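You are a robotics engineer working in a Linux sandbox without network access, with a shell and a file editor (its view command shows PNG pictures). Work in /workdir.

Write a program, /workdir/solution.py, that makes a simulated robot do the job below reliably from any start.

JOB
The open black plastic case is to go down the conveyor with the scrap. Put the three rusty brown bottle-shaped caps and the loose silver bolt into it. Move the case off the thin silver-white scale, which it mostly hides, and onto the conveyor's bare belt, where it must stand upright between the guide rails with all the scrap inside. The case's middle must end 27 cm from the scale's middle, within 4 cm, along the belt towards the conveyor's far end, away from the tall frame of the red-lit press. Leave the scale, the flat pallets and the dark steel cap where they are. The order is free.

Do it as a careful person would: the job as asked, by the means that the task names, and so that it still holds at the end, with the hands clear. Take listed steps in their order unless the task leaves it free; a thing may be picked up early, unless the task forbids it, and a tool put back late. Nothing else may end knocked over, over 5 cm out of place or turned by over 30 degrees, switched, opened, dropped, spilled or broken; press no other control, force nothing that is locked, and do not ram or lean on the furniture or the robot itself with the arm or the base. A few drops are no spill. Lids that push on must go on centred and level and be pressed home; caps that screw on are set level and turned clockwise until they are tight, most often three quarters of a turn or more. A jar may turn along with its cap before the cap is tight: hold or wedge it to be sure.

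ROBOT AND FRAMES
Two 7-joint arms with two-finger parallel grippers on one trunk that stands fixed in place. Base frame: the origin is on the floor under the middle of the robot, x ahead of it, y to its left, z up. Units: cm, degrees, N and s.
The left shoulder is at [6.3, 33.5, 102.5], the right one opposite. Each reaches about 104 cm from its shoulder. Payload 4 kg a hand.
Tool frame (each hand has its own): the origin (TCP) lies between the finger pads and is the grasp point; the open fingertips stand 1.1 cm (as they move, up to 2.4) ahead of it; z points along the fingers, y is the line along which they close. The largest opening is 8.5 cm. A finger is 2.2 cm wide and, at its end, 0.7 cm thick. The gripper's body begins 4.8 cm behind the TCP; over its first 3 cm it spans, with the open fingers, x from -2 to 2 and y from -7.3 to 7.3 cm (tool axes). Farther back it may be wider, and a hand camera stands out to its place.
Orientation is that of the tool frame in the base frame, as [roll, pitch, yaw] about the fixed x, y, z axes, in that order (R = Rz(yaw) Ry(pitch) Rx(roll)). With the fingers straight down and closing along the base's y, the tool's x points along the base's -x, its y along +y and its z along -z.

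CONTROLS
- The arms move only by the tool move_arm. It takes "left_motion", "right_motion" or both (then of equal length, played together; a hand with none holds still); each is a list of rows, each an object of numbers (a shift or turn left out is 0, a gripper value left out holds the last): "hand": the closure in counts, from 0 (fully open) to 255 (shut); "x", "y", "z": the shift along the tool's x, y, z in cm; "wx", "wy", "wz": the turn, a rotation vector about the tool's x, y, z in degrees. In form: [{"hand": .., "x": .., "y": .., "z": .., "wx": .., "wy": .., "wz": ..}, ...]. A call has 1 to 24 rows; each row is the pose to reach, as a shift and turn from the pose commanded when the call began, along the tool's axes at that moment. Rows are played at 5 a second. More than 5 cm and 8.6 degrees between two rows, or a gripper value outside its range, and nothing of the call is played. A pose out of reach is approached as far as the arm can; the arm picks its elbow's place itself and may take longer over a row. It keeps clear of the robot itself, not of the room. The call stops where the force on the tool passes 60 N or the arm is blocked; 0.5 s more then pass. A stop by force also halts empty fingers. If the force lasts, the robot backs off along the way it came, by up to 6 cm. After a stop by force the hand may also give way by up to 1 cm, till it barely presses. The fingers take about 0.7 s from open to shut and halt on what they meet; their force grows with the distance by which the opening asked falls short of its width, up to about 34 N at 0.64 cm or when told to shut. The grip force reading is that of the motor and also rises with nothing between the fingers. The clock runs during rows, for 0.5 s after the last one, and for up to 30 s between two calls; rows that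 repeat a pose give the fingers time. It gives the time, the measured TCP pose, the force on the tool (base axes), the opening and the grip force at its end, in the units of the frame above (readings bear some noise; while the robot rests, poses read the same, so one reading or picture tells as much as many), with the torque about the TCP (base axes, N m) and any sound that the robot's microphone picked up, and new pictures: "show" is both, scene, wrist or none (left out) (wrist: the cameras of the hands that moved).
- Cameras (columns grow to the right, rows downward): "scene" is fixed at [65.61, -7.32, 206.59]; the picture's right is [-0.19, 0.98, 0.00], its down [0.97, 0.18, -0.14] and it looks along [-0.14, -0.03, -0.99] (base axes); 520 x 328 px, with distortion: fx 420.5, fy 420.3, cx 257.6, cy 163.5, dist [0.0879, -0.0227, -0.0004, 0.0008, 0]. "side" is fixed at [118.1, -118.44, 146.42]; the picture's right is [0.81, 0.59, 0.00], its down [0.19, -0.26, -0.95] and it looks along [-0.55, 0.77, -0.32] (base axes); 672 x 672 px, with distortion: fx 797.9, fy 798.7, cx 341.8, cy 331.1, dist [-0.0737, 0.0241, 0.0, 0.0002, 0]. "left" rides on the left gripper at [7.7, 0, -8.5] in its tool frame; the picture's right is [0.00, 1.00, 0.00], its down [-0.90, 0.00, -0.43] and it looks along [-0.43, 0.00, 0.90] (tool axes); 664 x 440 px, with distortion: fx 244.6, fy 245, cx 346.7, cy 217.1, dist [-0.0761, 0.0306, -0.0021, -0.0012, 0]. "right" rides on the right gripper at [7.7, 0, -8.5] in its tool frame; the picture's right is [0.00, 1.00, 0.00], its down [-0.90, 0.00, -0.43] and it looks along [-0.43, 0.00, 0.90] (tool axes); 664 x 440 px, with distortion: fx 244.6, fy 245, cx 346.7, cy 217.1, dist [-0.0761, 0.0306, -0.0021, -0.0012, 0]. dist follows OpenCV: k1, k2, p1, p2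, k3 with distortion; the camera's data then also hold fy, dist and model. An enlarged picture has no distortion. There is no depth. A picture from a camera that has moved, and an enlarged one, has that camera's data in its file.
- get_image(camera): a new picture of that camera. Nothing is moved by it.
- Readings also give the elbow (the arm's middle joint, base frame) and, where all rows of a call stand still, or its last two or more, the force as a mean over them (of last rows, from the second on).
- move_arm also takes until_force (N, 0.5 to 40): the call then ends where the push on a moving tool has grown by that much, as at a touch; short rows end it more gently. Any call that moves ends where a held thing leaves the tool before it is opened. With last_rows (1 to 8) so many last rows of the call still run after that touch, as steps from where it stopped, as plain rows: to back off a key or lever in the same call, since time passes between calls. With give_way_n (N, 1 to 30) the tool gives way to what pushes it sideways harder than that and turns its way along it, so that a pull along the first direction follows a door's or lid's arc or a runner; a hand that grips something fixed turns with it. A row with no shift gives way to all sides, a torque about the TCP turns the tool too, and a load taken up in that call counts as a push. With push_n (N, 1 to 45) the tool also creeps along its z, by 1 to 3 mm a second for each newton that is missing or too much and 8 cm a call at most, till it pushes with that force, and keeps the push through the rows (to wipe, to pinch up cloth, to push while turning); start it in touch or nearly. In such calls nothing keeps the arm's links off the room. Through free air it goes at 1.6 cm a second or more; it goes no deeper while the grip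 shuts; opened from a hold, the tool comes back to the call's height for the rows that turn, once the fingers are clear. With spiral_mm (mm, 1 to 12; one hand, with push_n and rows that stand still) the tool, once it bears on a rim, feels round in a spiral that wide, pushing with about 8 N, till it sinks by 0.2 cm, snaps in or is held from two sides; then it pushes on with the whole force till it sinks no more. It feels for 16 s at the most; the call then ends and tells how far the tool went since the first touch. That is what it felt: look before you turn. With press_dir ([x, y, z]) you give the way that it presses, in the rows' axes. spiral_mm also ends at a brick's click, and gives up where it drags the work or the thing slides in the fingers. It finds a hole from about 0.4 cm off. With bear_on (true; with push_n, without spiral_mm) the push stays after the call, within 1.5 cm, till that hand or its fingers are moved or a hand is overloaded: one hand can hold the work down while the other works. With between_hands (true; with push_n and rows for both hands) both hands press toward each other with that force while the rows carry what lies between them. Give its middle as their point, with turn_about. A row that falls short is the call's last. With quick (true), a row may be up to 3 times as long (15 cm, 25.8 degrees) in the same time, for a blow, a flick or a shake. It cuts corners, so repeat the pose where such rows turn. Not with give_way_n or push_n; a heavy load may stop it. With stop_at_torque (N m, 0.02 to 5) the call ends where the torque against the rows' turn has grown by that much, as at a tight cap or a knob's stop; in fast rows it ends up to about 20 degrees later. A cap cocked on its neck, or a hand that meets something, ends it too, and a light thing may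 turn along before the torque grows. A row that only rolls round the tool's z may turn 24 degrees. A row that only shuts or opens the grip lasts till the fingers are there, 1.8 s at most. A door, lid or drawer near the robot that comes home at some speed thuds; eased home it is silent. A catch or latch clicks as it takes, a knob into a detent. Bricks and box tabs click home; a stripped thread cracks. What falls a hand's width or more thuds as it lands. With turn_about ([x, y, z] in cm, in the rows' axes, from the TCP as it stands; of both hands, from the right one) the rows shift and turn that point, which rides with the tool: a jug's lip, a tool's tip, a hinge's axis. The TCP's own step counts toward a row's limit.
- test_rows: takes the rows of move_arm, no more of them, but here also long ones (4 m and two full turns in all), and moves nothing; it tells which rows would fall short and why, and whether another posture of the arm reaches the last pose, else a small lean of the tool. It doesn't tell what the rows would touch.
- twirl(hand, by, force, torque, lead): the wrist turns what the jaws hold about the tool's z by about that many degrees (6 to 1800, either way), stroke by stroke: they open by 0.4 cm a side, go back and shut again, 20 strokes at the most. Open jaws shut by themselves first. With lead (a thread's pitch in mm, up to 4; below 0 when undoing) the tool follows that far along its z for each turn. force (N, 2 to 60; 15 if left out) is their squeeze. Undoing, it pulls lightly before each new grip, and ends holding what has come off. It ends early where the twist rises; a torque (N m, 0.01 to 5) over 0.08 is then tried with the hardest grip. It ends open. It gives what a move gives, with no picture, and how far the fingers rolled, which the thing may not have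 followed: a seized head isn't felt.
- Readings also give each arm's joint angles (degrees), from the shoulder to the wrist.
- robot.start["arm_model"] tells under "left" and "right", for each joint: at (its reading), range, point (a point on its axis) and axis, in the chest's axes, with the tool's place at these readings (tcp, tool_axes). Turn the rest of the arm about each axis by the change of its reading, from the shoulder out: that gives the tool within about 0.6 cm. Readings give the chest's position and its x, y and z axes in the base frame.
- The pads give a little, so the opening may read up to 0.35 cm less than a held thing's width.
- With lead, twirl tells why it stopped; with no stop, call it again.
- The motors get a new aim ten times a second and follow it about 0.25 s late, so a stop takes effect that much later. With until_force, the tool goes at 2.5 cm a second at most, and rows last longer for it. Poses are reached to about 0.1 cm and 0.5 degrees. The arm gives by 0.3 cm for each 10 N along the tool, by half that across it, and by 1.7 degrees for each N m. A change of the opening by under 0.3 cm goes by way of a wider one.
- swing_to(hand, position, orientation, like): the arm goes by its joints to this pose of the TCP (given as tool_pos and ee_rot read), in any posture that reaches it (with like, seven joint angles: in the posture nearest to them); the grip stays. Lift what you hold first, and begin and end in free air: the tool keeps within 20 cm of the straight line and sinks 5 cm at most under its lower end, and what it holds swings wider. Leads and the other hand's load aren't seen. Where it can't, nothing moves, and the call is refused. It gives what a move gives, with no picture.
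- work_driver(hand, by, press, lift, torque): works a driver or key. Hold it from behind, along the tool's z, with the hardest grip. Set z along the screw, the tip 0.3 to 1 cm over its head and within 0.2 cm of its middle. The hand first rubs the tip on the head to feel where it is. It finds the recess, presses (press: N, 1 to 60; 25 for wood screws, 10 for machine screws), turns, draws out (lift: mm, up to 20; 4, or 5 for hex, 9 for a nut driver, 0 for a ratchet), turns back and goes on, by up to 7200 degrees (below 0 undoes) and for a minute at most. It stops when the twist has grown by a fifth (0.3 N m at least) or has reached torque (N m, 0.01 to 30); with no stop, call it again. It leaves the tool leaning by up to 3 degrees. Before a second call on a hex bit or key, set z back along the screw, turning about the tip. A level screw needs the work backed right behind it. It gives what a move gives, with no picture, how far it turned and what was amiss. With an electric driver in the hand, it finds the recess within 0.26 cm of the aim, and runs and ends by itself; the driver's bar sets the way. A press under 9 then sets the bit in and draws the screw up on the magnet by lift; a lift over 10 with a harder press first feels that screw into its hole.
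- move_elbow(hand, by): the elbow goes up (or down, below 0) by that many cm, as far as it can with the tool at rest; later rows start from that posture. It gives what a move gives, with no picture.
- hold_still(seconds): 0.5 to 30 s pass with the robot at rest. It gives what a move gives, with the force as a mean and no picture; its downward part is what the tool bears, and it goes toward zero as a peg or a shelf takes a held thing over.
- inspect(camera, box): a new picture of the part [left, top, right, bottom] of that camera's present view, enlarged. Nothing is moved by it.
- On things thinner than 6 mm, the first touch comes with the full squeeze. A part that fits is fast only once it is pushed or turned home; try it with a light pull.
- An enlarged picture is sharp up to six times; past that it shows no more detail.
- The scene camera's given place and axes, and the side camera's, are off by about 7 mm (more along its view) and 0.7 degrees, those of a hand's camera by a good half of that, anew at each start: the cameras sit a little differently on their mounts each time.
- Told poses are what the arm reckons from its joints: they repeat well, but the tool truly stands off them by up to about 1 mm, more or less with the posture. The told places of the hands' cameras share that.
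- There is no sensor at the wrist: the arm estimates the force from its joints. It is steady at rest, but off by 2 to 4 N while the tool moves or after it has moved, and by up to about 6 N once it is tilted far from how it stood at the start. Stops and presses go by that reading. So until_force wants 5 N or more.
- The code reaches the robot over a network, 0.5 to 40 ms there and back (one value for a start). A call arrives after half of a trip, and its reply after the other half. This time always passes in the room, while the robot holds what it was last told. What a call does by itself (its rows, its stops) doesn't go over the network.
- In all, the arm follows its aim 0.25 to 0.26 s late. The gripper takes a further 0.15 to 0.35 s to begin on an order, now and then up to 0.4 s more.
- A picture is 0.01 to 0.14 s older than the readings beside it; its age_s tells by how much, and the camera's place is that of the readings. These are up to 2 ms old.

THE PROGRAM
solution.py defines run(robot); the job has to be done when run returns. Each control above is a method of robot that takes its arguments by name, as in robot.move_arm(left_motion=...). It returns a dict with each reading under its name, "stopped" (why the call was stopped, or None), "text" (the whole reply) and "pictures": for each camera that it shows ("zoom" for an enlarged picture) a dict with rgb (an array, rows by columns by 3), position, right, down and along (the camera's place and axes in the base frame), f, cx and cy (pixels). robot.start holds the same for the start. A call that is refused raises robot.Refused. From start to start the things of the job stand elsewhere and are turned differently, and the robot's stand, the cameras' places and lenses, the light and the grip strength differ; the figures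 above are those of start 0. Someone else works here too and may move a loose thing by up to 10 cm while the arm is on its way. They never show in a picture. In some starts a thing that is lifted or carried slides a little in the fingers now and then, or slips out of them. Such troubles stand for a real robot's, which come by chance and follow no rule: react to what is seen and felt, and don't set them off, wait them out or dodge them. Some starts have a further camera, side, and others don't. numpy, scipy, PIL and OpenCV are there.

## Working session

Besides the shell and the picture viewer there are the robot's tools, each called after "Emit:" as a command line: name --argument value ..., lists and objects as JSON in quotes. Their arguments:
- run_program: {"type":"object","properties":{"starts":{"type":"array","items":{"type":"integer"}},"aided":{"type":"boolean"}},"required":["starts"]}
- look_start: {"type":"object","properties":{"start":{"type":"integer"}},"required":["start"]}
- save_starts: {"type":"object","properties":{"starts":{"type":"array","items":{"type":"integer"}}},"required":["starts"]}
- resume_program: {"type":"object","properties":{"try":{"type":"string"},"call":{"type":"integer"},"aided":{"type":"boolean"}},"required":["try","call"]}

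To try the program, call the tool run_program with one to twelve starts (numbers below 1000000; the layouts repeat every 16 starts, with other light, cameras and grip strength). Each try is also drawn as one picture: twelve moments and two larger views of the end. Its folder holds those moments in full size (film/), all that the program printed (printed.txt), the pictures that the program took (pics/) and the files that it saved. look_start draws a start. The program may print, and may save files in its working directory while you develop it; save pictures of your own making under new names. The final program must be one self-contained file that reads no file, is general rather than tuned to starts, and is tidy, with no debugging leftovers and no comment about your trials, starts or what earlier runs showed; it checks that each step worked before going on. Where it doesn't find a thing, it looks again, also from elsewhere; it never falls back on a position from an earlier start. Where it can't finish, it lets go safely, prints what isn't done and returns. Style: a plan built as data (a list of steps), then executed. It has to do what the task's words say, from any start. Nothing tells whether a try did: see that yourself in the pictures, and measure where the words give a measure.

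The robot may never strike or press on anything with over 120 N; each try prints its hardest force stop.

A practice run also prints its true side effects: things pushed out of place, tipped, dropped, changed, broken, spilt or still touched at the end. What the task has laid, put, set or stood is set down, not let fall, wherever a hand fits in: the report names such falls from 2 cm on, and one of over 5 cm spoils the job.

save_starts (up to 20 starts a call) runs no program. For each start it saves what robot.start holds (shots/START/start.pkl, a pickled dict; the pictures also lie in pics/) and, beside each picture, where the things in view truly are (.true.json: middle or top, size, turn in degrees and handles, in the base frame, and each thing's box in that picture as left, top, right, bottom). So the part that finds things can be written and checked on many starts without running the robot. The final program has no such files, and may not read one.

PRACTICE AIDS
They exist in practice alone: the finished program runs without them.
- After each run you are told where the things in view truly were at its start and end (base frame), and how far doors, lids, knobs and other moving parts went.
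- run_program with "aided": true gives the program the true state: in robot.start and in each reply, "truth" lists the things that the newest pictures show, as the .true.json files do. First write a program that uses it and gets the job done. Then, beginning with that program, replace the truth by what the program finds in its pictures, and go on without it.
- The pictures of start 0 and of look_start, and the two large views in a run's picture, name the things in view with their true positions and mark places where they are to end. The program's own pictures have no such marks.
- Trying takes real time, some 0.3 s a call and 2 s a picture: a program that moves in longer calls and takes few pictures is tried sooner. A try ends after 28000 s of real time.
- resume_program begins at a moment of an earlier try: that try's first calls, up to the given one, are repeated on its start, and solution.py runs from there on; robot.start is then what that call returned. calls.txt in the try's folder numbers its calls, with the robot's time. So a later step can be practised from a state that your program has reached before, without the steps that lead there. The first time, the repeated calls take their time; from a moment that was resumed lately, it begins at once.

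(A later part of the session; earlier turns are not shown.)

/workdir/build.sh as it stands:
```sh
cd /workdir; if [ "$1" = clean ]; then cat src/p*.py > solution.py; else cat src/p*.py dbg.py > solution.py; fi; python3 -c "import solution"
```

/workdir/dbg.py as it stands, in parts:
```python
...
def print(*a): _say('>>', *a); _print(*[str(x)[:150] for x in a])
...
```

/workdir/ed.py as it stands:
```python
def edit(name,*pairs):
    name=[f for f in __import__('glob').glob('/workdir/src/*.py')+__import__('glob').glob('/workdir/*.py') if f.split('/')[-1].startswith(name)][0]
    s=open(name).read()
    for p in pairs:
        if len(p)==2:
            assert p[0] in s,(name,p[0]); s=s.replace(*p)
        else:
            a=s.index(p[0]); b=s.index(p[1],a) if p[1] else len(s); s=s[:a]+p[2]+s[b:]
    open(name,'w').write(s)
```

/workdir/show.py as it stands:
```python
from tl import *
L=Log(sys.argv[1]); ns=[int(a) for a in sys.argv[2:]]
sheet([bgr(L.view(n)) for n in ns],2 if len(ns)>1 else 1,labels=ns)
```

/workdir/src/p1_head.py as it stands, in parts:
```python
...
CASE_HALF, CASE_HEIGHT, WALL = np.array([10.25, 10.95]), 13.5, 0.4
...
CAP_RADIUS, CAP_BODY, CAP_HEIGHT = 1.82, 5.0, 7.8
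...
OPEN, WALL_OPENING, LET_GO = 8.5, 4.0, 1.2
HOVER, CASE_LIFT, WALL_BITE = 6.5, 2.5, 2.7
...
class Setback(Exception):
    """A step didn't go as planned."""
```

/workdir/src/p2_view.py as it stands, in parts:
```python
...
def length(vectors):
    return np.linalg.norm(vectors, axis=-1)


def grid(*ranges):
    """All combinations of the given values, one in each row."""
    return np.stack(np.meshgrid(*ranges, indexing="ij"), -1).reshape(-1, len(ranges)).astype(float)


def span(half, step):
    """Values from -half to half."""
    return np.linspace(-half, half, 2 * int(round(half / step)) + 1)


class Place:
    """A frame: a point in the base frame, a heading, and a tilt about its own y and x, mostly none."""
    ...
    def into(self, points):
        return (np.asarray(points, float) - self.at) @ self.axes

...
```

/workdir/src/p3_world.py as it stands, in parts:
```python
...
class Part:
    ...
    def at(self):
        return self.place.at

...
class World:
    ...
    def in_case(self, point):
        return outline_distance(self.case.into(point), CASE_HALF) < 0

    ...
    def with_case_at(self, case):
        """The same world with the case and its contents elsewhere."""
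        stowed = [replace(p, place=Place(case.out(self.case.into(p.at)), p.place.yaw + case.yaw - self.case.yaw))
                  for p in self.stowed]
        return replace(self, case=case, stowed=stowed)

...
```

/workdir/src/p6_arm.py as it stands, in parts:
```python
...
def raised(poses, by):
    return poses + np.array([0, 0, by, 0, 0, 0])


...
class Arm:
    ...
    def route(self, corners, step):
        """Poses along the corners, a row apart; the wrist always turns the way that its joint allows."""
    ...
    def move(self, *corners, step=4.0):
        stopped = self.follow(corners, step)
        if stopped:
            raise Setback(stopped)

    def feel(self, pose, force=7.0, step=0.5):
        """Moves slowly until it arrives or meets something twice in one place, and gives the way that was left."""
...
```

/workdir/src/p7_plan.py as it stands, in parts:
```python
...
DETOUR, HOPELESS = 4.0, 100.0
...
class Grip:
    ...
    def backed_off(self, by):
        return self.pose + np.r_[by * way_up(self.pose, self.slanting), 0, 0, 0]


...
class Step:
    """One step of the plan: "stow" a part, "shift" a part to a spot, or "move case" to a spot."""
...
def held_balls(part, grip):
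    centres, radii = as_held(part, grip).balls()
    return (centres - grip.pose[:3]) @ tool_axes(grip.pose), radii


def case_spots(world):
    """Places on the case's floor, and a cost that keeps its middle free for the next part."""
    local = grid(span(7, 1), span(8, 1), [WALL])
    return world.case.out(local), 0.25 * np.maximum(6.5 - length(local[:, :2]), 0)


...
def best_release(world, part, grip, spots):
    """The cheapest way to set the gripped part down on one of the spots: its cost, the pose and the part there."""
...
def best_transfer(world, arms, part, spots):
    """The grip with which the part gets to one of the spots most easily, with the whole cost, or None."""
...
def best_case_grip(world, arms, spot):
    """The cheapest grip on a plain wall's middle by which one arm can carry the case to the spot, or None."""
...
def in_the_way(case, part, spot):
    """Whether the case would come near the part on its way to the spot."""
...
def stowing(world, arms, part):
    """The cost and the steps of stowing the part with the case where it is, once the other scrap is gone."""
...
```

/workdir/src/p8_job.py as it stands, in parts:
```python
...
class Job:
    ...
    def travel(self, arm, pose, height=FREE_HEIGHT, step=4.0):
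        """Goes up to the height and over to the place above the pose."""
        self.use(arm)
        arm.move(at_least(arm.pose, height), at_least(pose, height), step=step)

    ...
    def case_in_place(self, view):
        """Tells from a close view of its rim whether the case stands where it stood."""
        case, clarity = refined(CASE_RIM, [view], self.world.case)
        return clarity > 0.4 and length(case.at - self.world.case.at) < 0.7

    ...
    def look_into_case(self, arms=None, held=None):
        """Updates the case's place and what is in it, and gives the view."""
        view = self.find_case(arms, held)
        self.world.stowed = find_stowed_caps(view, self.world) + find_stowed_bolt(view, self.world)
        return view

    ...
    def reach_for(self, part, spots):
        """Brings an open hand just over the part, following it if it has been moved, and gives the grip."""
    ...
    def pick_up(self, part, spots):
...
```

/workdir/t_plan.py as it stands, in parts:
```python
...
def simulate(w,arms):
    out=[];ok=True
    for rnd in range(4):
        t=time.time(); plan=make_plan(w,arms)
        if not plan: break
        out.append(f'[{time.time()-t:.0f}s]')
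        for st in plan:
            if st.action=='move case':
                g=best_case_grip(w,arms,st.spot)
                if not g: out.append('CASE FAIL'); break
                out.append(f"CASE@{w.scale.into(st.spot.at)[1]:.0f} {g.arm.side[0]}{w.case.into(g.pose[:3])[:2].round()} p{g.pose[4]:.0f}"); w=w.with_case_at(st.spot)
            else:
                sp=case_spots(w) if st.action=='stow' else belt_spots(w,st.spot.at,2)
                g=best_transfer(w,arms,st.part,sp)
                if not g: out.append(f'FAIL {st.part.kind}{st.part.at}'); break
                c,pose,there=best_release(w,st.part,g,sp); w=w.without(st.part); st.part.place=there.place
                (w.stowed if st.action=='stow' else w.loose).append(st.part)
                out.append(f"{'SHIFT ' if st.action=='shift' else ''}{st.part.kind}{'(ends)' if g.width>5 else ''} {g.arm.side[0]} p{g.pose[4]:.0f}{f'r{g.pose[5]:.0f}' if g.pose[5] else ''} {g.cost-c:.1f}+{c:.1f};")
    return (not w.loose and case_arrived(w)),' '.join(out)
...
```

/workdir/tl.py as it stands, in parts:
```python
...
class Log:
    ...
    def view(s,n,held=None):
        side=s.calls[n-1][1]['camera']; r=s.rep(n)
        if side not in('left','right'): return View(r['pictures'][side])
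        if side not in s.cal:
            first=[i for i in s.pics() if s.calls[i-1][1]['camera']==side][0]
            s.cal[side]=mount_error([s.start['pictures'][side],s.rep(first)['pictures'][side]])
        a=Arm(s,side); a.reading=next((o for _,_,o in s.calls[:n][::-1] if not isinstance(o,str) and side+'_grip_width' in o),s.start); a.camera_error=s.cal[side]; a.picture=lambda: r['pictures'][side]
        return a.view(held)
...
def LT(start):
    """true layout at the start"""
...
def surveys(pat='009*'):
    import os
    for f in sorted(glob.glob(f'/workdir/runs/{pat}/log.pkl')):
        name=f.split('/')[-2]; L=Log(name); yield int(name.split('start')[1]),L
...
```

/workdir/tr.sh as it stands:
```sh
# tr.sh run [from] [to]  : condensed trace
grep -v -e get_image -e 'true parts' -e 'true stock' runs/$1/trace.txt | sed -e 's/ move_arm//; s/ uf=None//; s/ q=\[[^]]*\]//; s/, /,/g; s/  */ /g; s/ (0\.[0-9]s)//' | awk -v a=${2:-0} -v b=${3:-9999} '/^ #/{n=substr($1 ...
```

Emit:
run_program --starts '[3,10,11,12,13,14,15,19]' --aided true

```text
start 3: the program ran to its end; ended at 351 s after 162 calls; force stops 0; side effects: none; picture: runs/012_start3/film.png
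truly, at the start (base frame, cm): rusty cap middle [58.6, -35.8, 87.4], turned -162.0 degrees; left reject bin middle [65.5, -16.4, 92.1], turned 0.0 degrees; rusty cap middle [72.5, 46.5, 89.4], turned -105.0 degrees; rusty cap middle [74.3, 13.2, 87.4], turned 42.0 degrees; bolt middle [53.6, -2.1, 84.4], turned -92.0 degrees; side conveyor middle [56.9, 3.7, 45.2], turned 0.0 degrees; parts scale middle [65.5, -13.5, 84.4], turned 180.0 degrees
truly, at the end (base frame, cm): rusty cap middle [64.2, 6.9, 87.8], turned 94.0 degrees; left reject bin middle [65.1, 13.2, 90.2], turned 3.0 degrees; rusty cap middle [65.8, 21.0, 87.8], turned -23.0 degrees; rusty cap middle [71.4, 15.3, 87.8], turned -9.0 degrees; bolt middle [59.1, 16.8, 84.8], turned -118.0 degrees; side conveyor middle [56.9, 3.7, 45.2], turned 0.0 degrees; stock steel cap middle [58.5, 64.5, 89.4], turned 0.0 degrees; conveyor pallet middle [64.4, 45.4, 86.2], turned 1.0 degrees; conveyor pallet middle [66.3, -47.7, 86.2], turned 1.0 degrees; conveyor pallet middle [64.0, 64.0, 86.2], turned 1.0 degrees; conveyor pallet middle [66.7, -66.4, 86.2], turned 1.0 degrees
truly, parts that move: parts scale tare button slides from 0 (shut) to 2 (open) mm: 1.9 at the start, -0 to 2 on the way, -0 at the end
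Looking again: the case met something before it was down
Looking again: the case met something before it was down
Done: the case stands at its goal with all the scrap in it.

start 10: the program ran to its end; ended at 268 s after 121 calls; force stops 0; side effects: none; picture: runs/012_start10/film.png
truly, at the start (base frame, cm): rusty cap middle [62.5, -42.9, 87.4], turned 57.0 degrees; left reject bin middle [65.5, -26.5, 92.1], turned 0.0 degrees; rusty cap middle [71.7, 38.5, 89.4], turned -14.0 degrees; rusty cap middle [66.0, -5.1, 87.4], turned 112.0 degrees; bolt middle [56.9, 8.5, 84.4], turned -109.0 degrees; side conveyor middle [56.9, -6.3, 45.2], turned 0.0 degrees
truly, at the end (base frame, cm): rusty cap middle [71.3, 0.9, 87.8], turned -16.0 degrees; left reject bin middle [65.1, 2.9, 90.2], turned 1.0 degrees; rusty cap middle [68.0, 5.8, 87.8], turned -75.0 degrees; rusty cap middle [63.9, 10.8, 87.8], turned -172.0 degrees; bolt middle [61.1, -0.4, 84.8], turned -133.0 degrees; side conveyor middle [56.9, -6.3, 45.2], turned 0.0 degrees; stock steel cap middle [58.5, 54.4, 89.4], turned 0.0 degrees; conveyor pallet middle [64.0, 53.9, 86.2], turned 1.0 degrees; conveyor pallet middle [66.3, -57.9, 86.2], turned 1.0 degrees; conveyor pallet middle [64.4, 35.3, 86.2], turned 1.0 degrees; conveyor pallet middle [63.6, 72.6, 86.2], turned 1.0 degrees; parts scale middle [65.5, -23.6, 84.4], turned 180.0 degrees; conveyor pallet middle [66.7, -76.5, 86.2], turned 1.0 degrees
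truly, parts that move: parts scale tare button slides from 0 (shut) to 2 (open) mm: 1.9 at the start, -0 to 2 on the way, -0 at the end
Done: the case stands at its goal with all the scrap in it.

start 11: the program ran to its end; ended at 263 s after 118 calls; force stops 0; side effects: none; picture: runs/012_start11/film.png
truly, at the start (base frame, cm): rusty cap middle [59.7, -45.9, 87.4], turned -90.0 degrees; left reject bin middle [67.8, -24.9, 92.1], turned 0.0 degrees; rusty cap middle [59.5, 34.8, 89.4], turned 53.0 degrees; rusty cap middle [55.6, 14.3, 87.4], turned -19.0 degrees; bolt middle [74.1, 10.1, 84.4], turned 88.0 degrees; side conveyor middle [56.9, -1.3, 45.2], turned 0.0 degrees
truly, at the end (base frame, cm): rusty cap middle [64.6, 12.5, 87.8], turned -46.0 degrees; left reject bin middle [66.8, 4.5, 90.2], turned 1.0 degrees; rusty cap middle [72.8, 7.4, 87.8], turned 53.0 degrees; rusty cap middle [65.9, -1.6, 87.8], turned -125.0 degrees; bolt middle [69.7, 11.7, 84.8], turned 74.0 degrees; side conveyor middle [56.9, -1.3, 45.2], turned 0.0 degrees; stock steel cap middle [60.7, 56.0, 89.4], turned 0.0 degrees; conveyor pallet middle [66.2, 55.5, 86.2], turned 1.0 degrees; conveyor pallet middle [68.6, -56.2, 86.2], turned 1.0 degrees; conveyor pallet middle [66.6, 36.9, 86.2], turned 1.0 degrees; conveyor pallet middle [65.9, 74.2, 86.2], turned 1.0 degrees; conveyor pallet middle [69.0, -74.9, 86.2], turned 1.0 degrees; parts scale middle [67.8, -22.0, 84.4], turned 180.0 degrees
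truly, parts that move: parts scale tare button slides from 0 (shut) to 2 (open) mm: 1.9 at the start, -0 to 2 on the way, -0 at the end
Done: the case stands at its goal with all the scrap in it.

start 12: the program ran to its end; ended at 274 s after 123 calls; force stops 0; side effects: none; picture: runs/012_start12/film.png
truly, at the start (base frame, cm): rusty cap middle [57.9, -35.9, 87.4], turned 82.0 degrees; left reject bin middle [68.4, -19.9, 92.1], turned 0.0 degrees; rusty cap middle [59.3, 41.9, 89.4], turned 123.0 degrees; rusty cap middle [68.2, 23.7, 87.4], turned 5.0 degrees; bolt middle [66.3, 11.4, 84.4], turned -176.0 degrees; side conveyor middle [56.9, 3.7, 45.2], turned 0.0 degrees
truly, at the end (base frame, cm): rusty cap middle [73.8, 9.4, 87.8], turned 73.0 degrees; left reject bin middle [66.9, 9.4, 90.2], turned 1.0 degrees; rusty cap middle [66.0, 3.2, 87.8], turned 63.0 degrees; rusty cap middle [65.7, 17.5, 87.8], turned 54.0 degrees; bolt middle [70.6, 15.6, 84.8], turned -134.0 degrees; side conveyor middle [56.9, 3.7, 45.2], turned 0.0 degrees; stock steel cap middle [61.4, 61.0, 89.4], turned 0.0 degrees; conveyor pallet middle [67.3, 41.9, 86.2], turned 1.0 degrees; conveyor pallet middle [69.3, -51.2, 86.2], turned 1.0 degrees; conveyor pallet middle [66.9, 60.5, 86.2], turned 1.0 degrees; conveyor pallet middle [69.7, -69.9, 86.2], turned 1.0 degrees; conveyor pallet middle [66.5, 79.2, 86.2], turned 1.0 degrees
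truly, parts that move: parts scale tare button slides from 0 (shut) to 2 (open) mm: 1.9 at the start, -0 to 2 on the way, -0 at the end
Done: the case stands at its goal with all the scrap in it.

start 13: the program ran to its end; ended at 491 s after 220 calls; force stops 0; side effects: none; picture: runs/012_start13/film.png
truly, at the start (base frame, cm): rusty cap middle [60.5, -50.4, 87.4], turned 167.0 degrees; left reject bin middle [65.5, -31.9, 92.1], turned 0.0 degrees; rusty cap middle [68.9, 33.6, 89.4], turned -61.0 degrees; rusty cap middle [57.9, -3.9, 87.4], turned 95.0 degrees; bolt middle [73.4, -3.0, 84.4], turned 100.0 degrees; side conveyor middle [56.9, -11.3, 45.2], turned 0.0 degrees; parts scale middle [65.5, -29.0, 84.4], turned 180.0 degrees
truly, at the end (base frame, cm): rusty cap middle [68.0, 4.5, 87.8], turned 169.0 degrees; left reject bin middle [65.0, -2.6, 90.2], turned 1.0 degrees; rusty cap middle [62.3, 1.2, 85.7], turned 151.0 degrees; rusty cap middle [68.2, -5.7, 85.7], turned -133.0 degrees; bolt middle [63.0, -4.4, 84.8], turned 105.0 degrees; side conveyor middle [56.9, -11.3, 45.2], turned 0.0 degrees; stock steel cap middle [58.5, 49.1, 89.4], turned 0.0 degrees; conveyor pallet middle [64.0, 48.6, 86.2], turned 1.0 degrees; conveyor pallet middle [66.3, -63.2, 86.2], turned 1.0 degrees; conveyor pallet middle [63.6, 67.2, 86.2], turned 1.0 degrees; conveyor pallet middle [64.4, 29.9, 86.2], turned 1.0 degrees; parts scale middle [65.5, -29.0, 84.4], turned 180.0 degrees; parts scale tare button middle [60.0, -20.4, 85.4], slid to -0.0 (shut 0.0, open 0.2)
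truly, parts that move: parts scale tare button slides from 0 (shut) to 2 (open) mm: 1.9 at the start, -0 to 2 on the way, -0 at the end
Looking again: the bolt isn't in the fingers
Looking again: the cap isn't in the fingers
Looking again: the cap isn't in the fingers
Looking again: stopped in row 11 (right hand): the held thing left the tool; the commanded pose is now the measured one
Looking again: stopped in row 8 (left hand): the held thing left the tool; the commanded pose is now the measured one
Done: the case stands at its goal with all the scrap in it.

start 14: the program ran to its end; ended at 313 s after 142 calls; force stops 0; side effects: none; picture: runs/012_start14/film.png
truly, at the start (base frame, cm): rusty cap middle [69.4, -45.4, 87.4], turned -91.0 degrees; left reject bin middle [65.5, -29.4, 92.1], turned 0.0 degrees; rusty cap middle [71.8, 32.4, 89.4], turned 64.0 degrees; rusty cap middle [57.6, -2.3, 87.4], turned -162.0 degrees; bolt middle [61.2, -7.3, 84.4], turned 10.0 degrees; side conveyor middle [56.9, -1.3, 45.2], turned 0.0 degrees; parts scale middle [65.5, -26.5, 84.4], turned 180.0 degrees
truly, at the end (base frame, cm): rusty cap middle [63.8, -6.4, 87.8], turned -52.0 degrees; left reject bin middle [64.8, -0.1, 90.2], turned 2.0 degrees; rusty cap middle [70.9, 3.0, 87.8], turned -22.0 degrees; rusty cap middle [63.6, 7.9, 87.8], turned -89.0 degrees; bolt middle [61.2, -3.2, 84.8], turned 46.0 degrees; side conveyor middle [56.9, -1.3, 45.2], turned 0.0 degrees; stock steel cap middle [58.5, 51.6, 89.4], turned 0.0 degrees; conveyor pallet middle [64.0, 51.1, 86.2], turned 1.0 degrees; conveyor pallet middle [66.3, -60.7, 86.2], turned 1.0 degrees; conveyor pallet middle [64.4, 32.4, 86.2], turned 1.0 degrees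; conveyor pallet middle [63.6, 69.7, 86.2], turned 1.0 degrees; parts scale middle [65.5, -26.5, 84.4], turned 180.0 degrees; parts scale tare button middle [60.0, -17.9, 85.4], slid to -0.0 (shut 0.0, open 0.2); conveyor pallet middle [66.7, -79.3, 86.2], turned 1.0 degrees
truly, parts that move: parts scale tare button slides from 0 (shut) to 2 (open) mm: 1.9 at the start, -0 to 2 on the way, -0 at the end
Looking again: stopped in row 3 (right hand): the held thing left the tool; the commanded pose is now the measured one
Done: the case stands at its goal with all the scrap in it.

start 15: the program ran to its end; ended at 283 s after 125 calls; force stops 0; side effects: none; picture: runs/012_start15/film.png
truly, at the start (base frame, cm): rusty cap middle [57.3, -48.7, 87.4], turned 72.0 degrees; left reject bin middle [65.5, -28.7, 92.1], turned 0.0 degrees; rusty cap middle [59.8, 36.2, 89.4], turned 59.0 degrees; rusty cap middle [57.1, 1.7, 87.4], turned 83.0 degrees; bolt middle [60.3, 19.1, 84.4], turned 57.0 degrees; side conveyor middle [56.9, -1.3, 45.2], turned 0.0 degrees; parts scale middle [65.5, -25.8, 84.4], turned 180.0 degrees
truly, at the end (base frame, cm): rusty cap middle [71.7, 0.0, 87.8], turned 87.0 degrees; left reject bin middle [64.9, 0.8, 90.2], turned 1.0 degrees; rusty cap middle [62.7, -2.4, 87.8], turned 89.0 degrees; rusty cap middle [63.4, 8.8, 87.8], turned 143.0 degrees; bolt middle [68.7, 7.1, 84.8], turned 45.0 degrees; side conveyor middle [56.9, -1.3, 45.2], turned 0.0 degrees; stock steel cap middle [58.5, 52.2, 89.4], turned 0.0 degrees; conveyor pallet middle [64.0, 51.7, 86.2], turned 1.0 degrees; conveyor pallet middle [66.3, -60.1, 86.2], turned 1.0 degrees; conveyor pallet middle [64.4, 33.1, 86.2],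 turned 1.0 degrees; conveyor pallet middle [63.6, 70.3, 86.2], turned 1.0 degrees; parts scale middle [65.5, -25.8, 84.4], turned -180.0 degrees; parts scale tare button middle [60.0, -17.2, 85.4], slid to -0.0 (shut 0.0, open 0.2); conveyor pallet middle [66.7, -78.7, 86.2], turned 1.0 degrees
truly, parts that move: parts scale tare button slides from 0 (shut) to 2 (open) mm: 1.9 at the start, -0 to 2 on the way, -0 at the end
Done: the case stands at its goal with all the scrap in it.

start 19: the program ran to its end; ended at 296 s after 131 calls; force stops 0; side effects: none; picture: runs/012_start19/film.png
truly, at the start (base frame, cm): rusty cap middle [58.6, -35.8, 87.4], turned -162.0 degrees; left reject bin middle [65.5, -16.4, 92.1], turned 0.0 degrees; rusty cap middle [72.5, 46.5, 89.4], turned -105.0 degrees; rusty cap middle [74.3, 13.2, 87.4], turned 42.0 degrees; bolt middle [53.6, -2.1, 84.4], turned -92.0 degrees; side conveyor middle [56.9, 3.7, 45.2], turned 0.0 degrees
truly, at the end (base frame, cm): rusty cap middle [64.2, 6.8, 87.8], turned 92.0 degrees; left reject bin middle [65.1, 12.8, 90.2], turned 1.0 degrees; rusty cap middle [65.8, 20.7, 87.8], turned -30.0 degrees; rusty cap middle [71.1, 14.8, 87.8], turned 12.0 degrees; bolt middle [59.7, 16.8, 84.8], turned -123.0 degrees; side conveyor middle [56.9, 3.7, 45.2], turned 0.0 degrees; stock steel cap middle [58.5, 64.5, 89.4], turned 0.0 degrees; conveyor pallet middle [64.4, 45.4, 86.2], turned 1.0 degrees; conveyor pallet middle [66.3, -47.7, 86.2], turned 1.0 degrees; conveyor pallet middle [64.0, 64.0, 86.2], turned 1.0 degrees; conveyor pallet middle [66.7, -66.4, 86.2], turned 1.0 degrees
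truly, parts that move: parts scale tare button slides from 0 (shut) to 2 (open) mm: 1.9 at the start, -0 to 2 on the way, -0 at the end
Done: the case stands at its goal with all the scrap in it.
```

```bash
cd /workdir && rm -rf runs/012*/pics; cat > sb.sh <<'EOF'
# sb.sh run before after : context round the setbacks
sh tr.sh $1 0 9999 ${4:-135} | grep -v -e sightings -e find_stowed | sed 's/STOP stopped in/STOP/; s/ t=[0-9.]*//; s/(.* hand): the force on.*/touch/' | grep -B${2:-6} -A${3:-0} '>> Look'
EOF
echo == 3; sh sb.sh 012_start3 30 0 | grep -v 'true rusty' | tail -32; echo == 13; sh sb.sh 012_start13 7 0; echo == 14; sh sb.sh 012_start14 5 0
```

```text
== 3
 true bolt [59.6,25.7,84.8] -120.0 0
 #116 left rows=3 p=[54.6,22.58,96.75] F=[0.4,0.4,-13.3] w=0.53/35.2 
 true left reject bin [64.5,21.9,92.1] 1.0 3
 true bolt [58.9,25.8,87.0] -120.0 3
 #117 left rows=5 p=[55.23,13.45,97.24] F=[1.0,3.3,2.9] w=0.39/33.9 
 true left reject bin [65.4,15.0,90.2] 2.0 0
 true bolt [59.3,18.6,84.8] -118.0 0
 #118 left rows=11 uf=10 p=[55.23,13.45,97.24] F=[-0.8,3.2,0.1] w=0.39/32.8 STOP row 4 touch
 #119 left rows=11 uf=10 p=[55.23,13.45,97.23] F=[2.8,3.3,-0.2] w=0.39/33.5 STOP row 4 touch
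>> Looking again: the case met something before it was down
--
 take_stock (1.8s) loose [] stowed ['cap|[64.3 8.8 83.9]-88','cap|[71.1 17. 83.9]-13','cap|[65.9 22.8 83.9]92','bolt_[59.2 18.6 83.9]66
 best_case_grip left [55.04 15.51 94.3 91.59 -0. 0. ] 0.00
 make_plan [('move case',None)]
 best_case_grip left [55.04 15.51 94.3 91.59 -0. 0. ] 0.00
 #136 right rows=5 p=[54.94,-49.05,115.44] F=[-1.1,0.4,0.6] w=8.51/0.0 
 #137 left rows=14 p=[54.98,15.69,103.78] F=[0.2,-0.9,0.2] w=8.51/0.1 
 case_in_place True [ 0.15 -0. 0. ] 0.79
 #139 left rows=2 p=[54.96,15.71,103.7] F=[0.5,-0.6,-1.0] w=4.05/0.1 
 #140 left rows=19 uf=7.0 p=[54.98,15.48,94.29] F=[1.1,-0.4,1.5] w=4.05/0.0 
 #141 left rows=2 p=[55.07,15.49,94.32] F=[2.4,-0.1,1.0] w=0.39/34.2 
 true left reject bin [65.2,15.0,90.2] 2.0 0
 true bolt [59.2,18.6,84.8] -118.0 0
 #142 left rows=3 p=[54.99,15.55,96.9] F=[-1.3,2.4,3.3] w=0.39/33.6 
 true left reject bin [65.1,15.0,90.2] 2.0 0
 true bolt [59.1,18.7,84.8] -119.0 0
 #143 left rows=2 p=[54.97,13.55,96.88] F=[1.7,5.8,3.7] w=0.39/34.0 
 true left reject bin [65.1,13.2,90.2] 2.0 0
 true bolt [59.1,16.8,84.8] -118.0 0
 #144 left rows=10 uf=10 p=[54.97,13.54,96.88] F=[1.6,4.2,-0.5] w=0.39/33.9 STOP row 4 touch
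 #145 left rows=10 uf=10 p=[54.96,13.54,96.88] F=[2.4,3.9,0.1] w=0.39/34.1 STOP row 4 touch
>> Looking again: the case met something before it was down
== 13
 sight True bolt_[73.4 -3.3 83.5]105
 reach_for right [ 73.12 -3.73 86.45 285.24 -10. 9. ] open 3.6 cost 2.13
 #22 right rows=17 uf=7.0 p=[73.1,-3.7,86.5] F=[1.3,-0.2,0.8] w=3.68/0.0 
 true bolt [66.9,-4.9,84.4] 107.0 0
 #23 right rows=2 p=[73.1,-3.7,86.49] F=[1.6,-0.3,0.3] w=0.0/24.8 
 #24 right rows=2 p=[73.1,-3.7,86.5] F=[1.5,-0.1,0.5] w=3.6/0.1 
 #25 right rows=8 p=[73.06,-3.72,94.39] F=[1.9,-1.5,-0.2] w=3.6/0.0 
>> Looking again: the bolt isn't in the fingers
--
 true rusty cap [57.9,-3.8,87.4] 95.0 0
 #67 right rows=9 p=[57.76,-3.98,96.04] F=[1.1,-2.5,-1.4] w=1.44/30.5 
 true rusty cap [57.7,-4.0,90.8] 106.0 0
 #68 right rows=14 p=[64.68,-24.25,106.25] F=[-0.1,-0.3,-1.9] w=1.44/31.0 
 true left reject bin [65.8,-33.9,92.0] 0.0 0
 true rusty cap [64.7,-22.2,101.8] 169.0 42
 true bolt [63.8,-35.7,86.6] 103.0 0
>> Looking again: the cap isn't in the fingers
 #69 right rows=12 p=[57.13,-3.95,106.27] F=[1.6,-2.5,-1.9] w=1.44/30.8 
 true rusty cap [58.8,-2.9,101.8] 108.0 41
>> Looking again: the cap isn't in the fingers
--
 #115 right rows=17 uf=7.0 p=[54.88,4.77,86.09] F=[0.3,-0.1,-0.1] w=6.24/0.1 
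 #116 right rows=2 p=[54.97,4.78,86.17] F=[2.6,-0.9,1.2] w=3.6/30.1 
 true rusty cap [53.8,4.4,85.3] -70.0 90
 #117 right rows=9 p=[56.14,5.27,94.08] F=[1.1,-1.0,-1.2] w=3.6/30.8 
 true rusty cap [55.0,4.9,93.2] -71.0 91
 #118 right rows=12 p=[60.01,-6.46,104.3] F=[0.5,-0.9,-0.6] w=0.0/24.9 STOP row 11 (right hand): the held thing left
 true rusty cap [59.4,3.8,85.3] -37.0 90
>> Looking again: stopped in row 11 (right hand): the held thing left the tool; the commanded pose is now the measured one
--
 reach_for (1.8s) left [68.79 33.52 89.98 16.25 10. 0. ] open 6.6 cost 1.32
 #173 left rows=17 uf=7.0 p=[68.78,33.47,89.94] F=[1.1,0.2,-0.8] w=6.64/0.1 
 #174 left rows=2 p=[68.77,33.44,89.96] F=[0.0,-1.4,-2.0] w=3.6/30.7 
 #175 left rows=9 p=[68.8,33.59,97.93] F=[-0.7,0.1,-5.3] w=3.6/30.8 
 true rusty cap [68.9,33.7,97.4] -60.0 0
 #176 left rows=14 p=[67.07,23.64,104.64] F=[-1.5,-1.9,-0.7] w=0.0/24.7 STOP row 8 (left hand): the held thing left 
 true rusty cap [73.7,29.0,87.3] -134.0 90
>> Looking again: stopped in row 8 (left hand): the held thing left the tool; the commanded pose is now the measured one
== 14
 #22 right rows=2 p=[57.6,-2.36,88.01] F=[-0.5,-0.9,0.3] w=3.68/28.0 
 #23 right rows=8 p=[57.52,-2.36,96.01] F=[0.1,0.0,-0.7] w=2.64/0.2 
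 true rusty cap [57.4,-2.2,88.1] -168.0 0
 #24 right rows=15 p=[57.62,-2.33,98.16] F=[0.5,-0.4,2.1] w=0.0/22.6 STOP row 3 (right hand): the held thing left the
 true rusty cap [57.4,-2.2,87.4] -168.0 0
>> Looking again: stopped in row 3 (right hand): the held thing left the tool; the commanded pose is now the measured one
```

```bash
cd /workdir; python3 - <<'EOF'
from tl import *
for s,L in surveys('01[0-2]*'):
    out=[]
    for i,(n,k,o) in enumerate(L.calls):
        if n!='move_arm': continue
        h='left' if 'left_motion' in k else 'right'
        if 0.1<o[h+'_grip_width']<0.9 and o[h+'_force'][2]<-4:
            b=[t for t in o['truth'] if 'bin' in t['name']]
            out.append(f"w{o[h+'_grip_width']}/{o[h+'_grip_force']:.0f} F{o[h+'_force'][2]:.0f} M{length(np.array(o[h+'_wrist_torque'])):.2f} tilt{b[0]['tilt'] if b else '?'}")
    print(s,' | '.join(out))
EOF
```

```text
1 w0.87/23 F-8 M0.93 tilt9
2 w0.4/33 F-10 M0.98 tilt1 | w0.44/33 F-10 M1.07 tilt1
0 w0.44/31 F-9 M0.81 tilt2 | w0.44/31 F-10 M0.75 tilt1 | w0.4/31 F-5 M0.56 tilt0
3 w0.44/34 F-9 M1.06 tilt2 | w0.44/34 F-9 M1.15 tilt1 | w0.39/34 F-4 M0.56 tilt0
4 w0.43/34 F-10 M0.95 tilt3 | w0.43/34 F-10 M1.15 tilt1
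5 w0.84/25 F-10 M1.26 tilt8
6 w0.6/23 F-8 M0.87 tilt4 | w0.64/23 F-7 M0.97 tilt3
7 w0.48/29 F-10 M1.24 tilt4 | w0.55/29 F-10 M1.21 tilt1
8 w0.4/38 F-14 M0.97 tilt1 | w0.4/38 F-13 M1.05 tilt1 | w0.4/38 F-6 M0.60 tilt0
9 w0.44/32 F-11 M0.92 tilt1 | w0.44/32 F-12 M0.90 tilt1 | w0.4/33 F-6 M0.41 tilt0 | w0.4/32 F-6 M0.40 tilt0
10 w0.45/30 F-11 M0.99 tilt2 | w0.45/31 F-12 M0.95 tilt1 | w0.38/31 F-8 M0.40 tilt0
11 w0.4/34 F-10 M0.76 tilt2 | w0.4/34 F-9 M0.54 tilt1 | w0.4/34 F-7 M0.20 tilt0
12 w0.44/38 F-11 M1.04 tilt2 | w0.44/38 F-11 M0.80 tilt2 | w0.39/38 F-7 M0.76 tilt1
13 w0.52/29 F-10 M1.11 tilt3 | w0.56/30 F-11 M1.00 tilt3 | w0.4/28 F-7 M0.51 tilt0
14 w0.4/25 F-9 M0.73 tilt2 | w0.4/25 F-9 M0.46 tilt0
15 w0.78/20 F-10 M0.63 tilt7 | w0.41/17 F-6 M0.42 tilt0 | w0.41/17 F-6 M0.22 tilt0
19 w0.44/36 F-9 M1.15 tilt3 | w0.44/37 F-8 M1.02 tilt0 | w0.4/37 F-4 M0.53 tilt0 | w0.44/37 F-14 M1.12 tilt2 | w0.44/38 F-12 M0.99 tilt1 | w0.4/37 F-6 M0.71 tilt0
3 w0.44/34 F-11 M1.14 tilt2 | w0.44/34 F-9 M1.08 tilt1 | w0.53/35 F-13 M1.23 tilt3
```

```bash
cd /workdir && python3 - <<'EOF'
from ed import edit
edit('p1',("HOVER, CASE_LIFT, WALL_BITE = 6.5, 2.5, 2.7","HOVER, CASE_LIFT, WALL_BITE = 6.5, 3.8, 2.7"))
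edit('p7',('def case_spots','def belt_spots','''def case_spots(world, wall=None):
    """Places on the case's floor, and a cost that keeps its middle free and the load near the wall it is carried by."""
    local = grid(span(7, 1), span(8, 1), [WALL])
    spots, costs = world.case.out(local), 0.25 * np.maximum(6.5 - length(local[:, :2]), 0)
    return spots, costs + (0.15 * abs(wall.into(spots)[:, 1]) if wall else 0)


'''),
('''    """One step of the plan: "stow" a part, "shift" a part to a spot, or "move case" to a spot."""''',
 '''    """One step of the plan: "stow" a part (by the wall at spot), "shift" it to a spot, or "move case" to a spot."""'''),
("+ abs(y) / 20","+ abs(y) / 4"),
("< case.at[2] + CASE_LIFT - 1.8","< case.at[2] + 0.2"),
('def schedule','def make_plan','''def schedule(world, arms, route):
    """The cost and the steps of taking the case along the route, each part being stowed at its easiest stop.

    The heavy caps go in as late as they can, so that the case is light to carry; the bolt needs room and goes in early.
    """
    stops = [world] + [world.with_case_at(spot) for spot in route]
    carries = [best_case_grip(replace(stop, loose=[]), arms, spot) for stop, spot in zip(stops, route)]
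    last = next((index for index, grip in enumerate(carries) if not grip), len(route))
    jobs, total = [[] for _ in stops], DETOUR * len(route)
    for part in world.loose:
        latest = next((index for index in range(last) if in_the_way(stops[index].case, part, route[index])), last)
        options = [(*stowing(stop, arms, part), index) for index, stop in enumerate(stops[:latest + 1])]
        cost, steps, index = min(options, key=lambda option: option[0] + option[2] * (1 if part.kind == "bolt" else -2))
        among_others = best_transfer(stops[index], arms, part, case_spots(stops[index]))
        jobs[index].append(((among_others.cost if among_others else HOPELESS) - cost - (part.kind == "bolt"), steps))
        total, last = total + cost, last if steps else latest
    plan = []
    for index in range(last + 1):
        steps = [step for _, steps in sorted(jobs[index], key=lambda job: job[0]) for step in steps]
        if index < last:
            wall = Place(carries[index].pose[:3], carries[index].pose[3])
            steps = [replace(step, spot=step.spot or wall) for step in steps] + [Step("move case", spot=route[index])]
        plan += steps
    return total + HOPELESS * (last < len(route)), plan


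'''))
edit('p8',('    def check_hold','    def transfer','''    def pick_up(self, part, spots):
        grip = self.reach_for(part, spots)
        arm = grip.arm
        caught = arm.feel(grip.pose, step=0.4) < 0.5 and -0.45 < arm.grip(0) - grip.width < 1.1
        if caught:
            self.held = part, grip
        else:
            self.world.missed_grips.append(grip.pose)
            arm.grip(grip.opening)
        arm.move(grip.backed_off(8), step=1.0)
        if not caught:
            raise Setback(f"the fingers didn't get hold of the {part.kind}")
        return grip

    def lower_onto(self, part, grip, spots):
        """Carries the held part to the best of the spots, feels its way down, and gives its place there."""
        arm = grip.arm
        hanging = grip.pose[2] - part.at[2] + (CAP_BODY + 0.7 if part.standing else 3.5)

        def check_hold():
            if not arm.holding:
                raise Setback(f"the {part.kind} slipped from the fingers")

        for _ in range(5):
            check_hold()
            _, pose, there = best_release(self.world, part, grip, spots())
            if pose is None:
                break
            self.travel(arm, pose, self.world.case.at[2] + CASE_HEIGHT + hanging, step=3.0)
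            check_hold()
            if not self.world.in_case(there.at) or self.case_in_place(arm.view(held_balls(part, grip))):
                arm.feel(raised(pose, 1.5))
                short = arm.feel(raised(pose, -0.4), step=0.25)
                check_hold()
                by_the_neck = part.standing and arm.opening < grip.width - 0.45
                if short < (CAP_BODY + 1.5 if by_the_neck else 3.4):
                    return there.place
                self.world.others.append(there)
            self.look_into_case([arm], held_balls(part, grip))
        raise Setback(f"there is no room to set the {part.kind} down")

'''),
("arm.grip(min(grip.width + LET_GO, OPEN))","arm.grip(min(max(grip.width, arm.opening) + LET_GO, OPEN))"),
("lambda: case_spots(self.world))","lambda: case_spots(self.world, step.spot))"),
('''            arm.move(lifted, step=1.0)
            arm.move(over, step=2.0)
            if arm.feel(raised(down, -0.3), force=10, step=0.3) > 1.5:
''','''            arm.move(raised(lifted, -CASE_LIFT / 2), step=0.7)
            sagging = arm.opening > WALL + 0.25
            arm.move(*raised(np.array([lifted, over]), -CASE_LIFT / 2 * sagging), step=1.5)
            if arm.feel(raised(down, -0.3), force=12, step=0.3) > CASE_LIFT:
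'''),
('''        if arm.opening > 0.15 and arm.reading[arm.side + "_grip_force"] > 8:''','''        if arm.holding:'''))
edit('p6',('''    def strain(''','''    @property
    def holding(self):
        return self.opening > 0.15 and self.reading[self.side + "_grip_force"] > 6

    def strain('''),
('''abs(self.opening - before) < 0.1 or self.reading[self.side + "_grip_force"] > 20''','''abs(self.opening - before) < 0.1 or self.holding and not opening'''))
EOF
sed -i 's/case_spots(w) if/case_spots(w,st.spot) if/' t_plan.py; sh build.sh; python3 t_plan.py | cut -c1-200
```

```text
0 True [4s] cap r p34 1.6+1.4; CASE@27 r[-10.   0.] p10 bolt l p0 1.4+0.8; cap r p26 1.0+0.6; cap l p10 0.2+1.2;
1 True [2s] bolt r p0 0.2+1.7; CASE@27 r[-10.   0.] p-0 cap r p18 0.6+1.0; cap l p10 0.2+0.5; cap l p-12 0.9+0.7;
2 True [2s] cap r p18 0.7+1.6; CASE@27 r[-10.   0.] p-0 bolt l p10r-9 1.9+0.3; cap r p18 0.6+1.1; cap l p10 0.2+1.3;
3 True [13s] cap r p34 1.4+1.4; CASE@36 l[-10.   0.] p-10 bolt(ends) l p-14 4.7+1.0; CASE@27 l[-10.  -0.] p-0 cap l p10 0.2+0.4; cap r p26 1.1+0.9;
4 True [2s] bolt l p40 2.1+2.0; cap r p10 0.4+1.8; CASE@27 r[-10.   0.] p-0 cap l p10 0.2+0.7; cap r p10 1.0+2.0;
5 True [2s] bolt r p-10 0.5+1.0; cap r p10 0.6+1.8; CASE@27 r[-10.   0.] p-0 cap l p18 0.6+0.8; cap r p18 0.6+0.8;
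6 True [3s] bolt r p20r9 2.3+1.5; CASE@27 r[-10.   0.] p-10 cap r p26 1.0+1.0; cap l p18 0.6+0.6; cap l p26 1.6+1.6;
7 True [3s] bolt r p-10r9 1.9+1.1; cap r p10 0.3+1.8; CASE@27 r[-10.   0.] p-0 cap r p18 0.6+0.4; cap l p10 0.2+1.3;
8 True [1s] bolt l p0 0.0+2.0; cap l p10 0.2+0.6; CASE@27 l[10.  0.] p-0 cap l p26 1.1+0.2; cap l p10 0.2+0.3;
9 True [2s] bolt r p-10 0.5+1.0; cap r p18 0.7+1.6; CASE@27 r[-10.   0.] p-0 cap l p18 0.6+0.3; cap r p18 0.6+0.7;
10 True [2s] bolt r p0 1.1+1.2; cap r p10 0.2+1.6; CASE@27 r[-10.   0.] p-0 cap l p10 0.2+0.9; cap r p18 0.6+0.9;
11 True [2s] bolt r p30 3.8+1.2; cap r p10 0.2+1.8; CASE@27 r[-10.   0.] p-0 cap l p18 0.6+0.5; cap r p18 0.6+1.7;
12 True [2s] bolt r p20 1.0+1.9; cap r p34 1.4+1.7; CASE@27 r[-10.   0.] p10 cap l p10 0.2+0.5; cap r p34 1.8+0.5;
13 True [3s] bolt r p-10r9 2.1+1.2; cap r p0 0.3+1.7; CASE@27 r[-10.   0.] p-0 cap r p10 0.2+1.0; cap l p0 0.3+1.1;
14 True [2s] cap r p10 0.2+1.6; bolt r p0 0.0+1.7; CASE@27 r[-10.   0.] p-0 cap l p18 0.6+0.5; cap r p10 0.2+1.2;
15 True [3s] bolt r p20 1.0+1.4; cap r p10 0.2+1.7; CASE@27 r[-10.   0.] p-0 cap r p18 0.6+0.5; cap l p18 0.6+0.3;
```

```bash
cd /workdir && ls && cat build.sh && wc -l src/*.py
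```

```text
ba.pkl
ba.py
build.sh
cal.pkl
dbg.py
e1.py
e2.py
e3.py
e4.py
ed.py
exp_lib.py
pics
runs
sb.sh
shots
show.py
solution.py
src
start0
t_cal.py
t_fix.py
t_pal.py
t_plan.py
t_scene.py
t_sec.py
t_sur.py
tl.py
tr.sh
util.py
v
cd /workdir; if [ "$1" = clean ]; then cat src/p*.py > solution.py; else cat src/p*.py dbg.py > solution.py; fi; python3 -c "import solution"
   43 src/p1_head.py
  178 src/p2_view.py
  184 src/p3_world.py
  132 src/p4_find.py
  163 src/p5_parts.py
  163 src/p6_arm.py
  274 src/p7_plan.py
  323 src/p8_job.py
 1460 total
```

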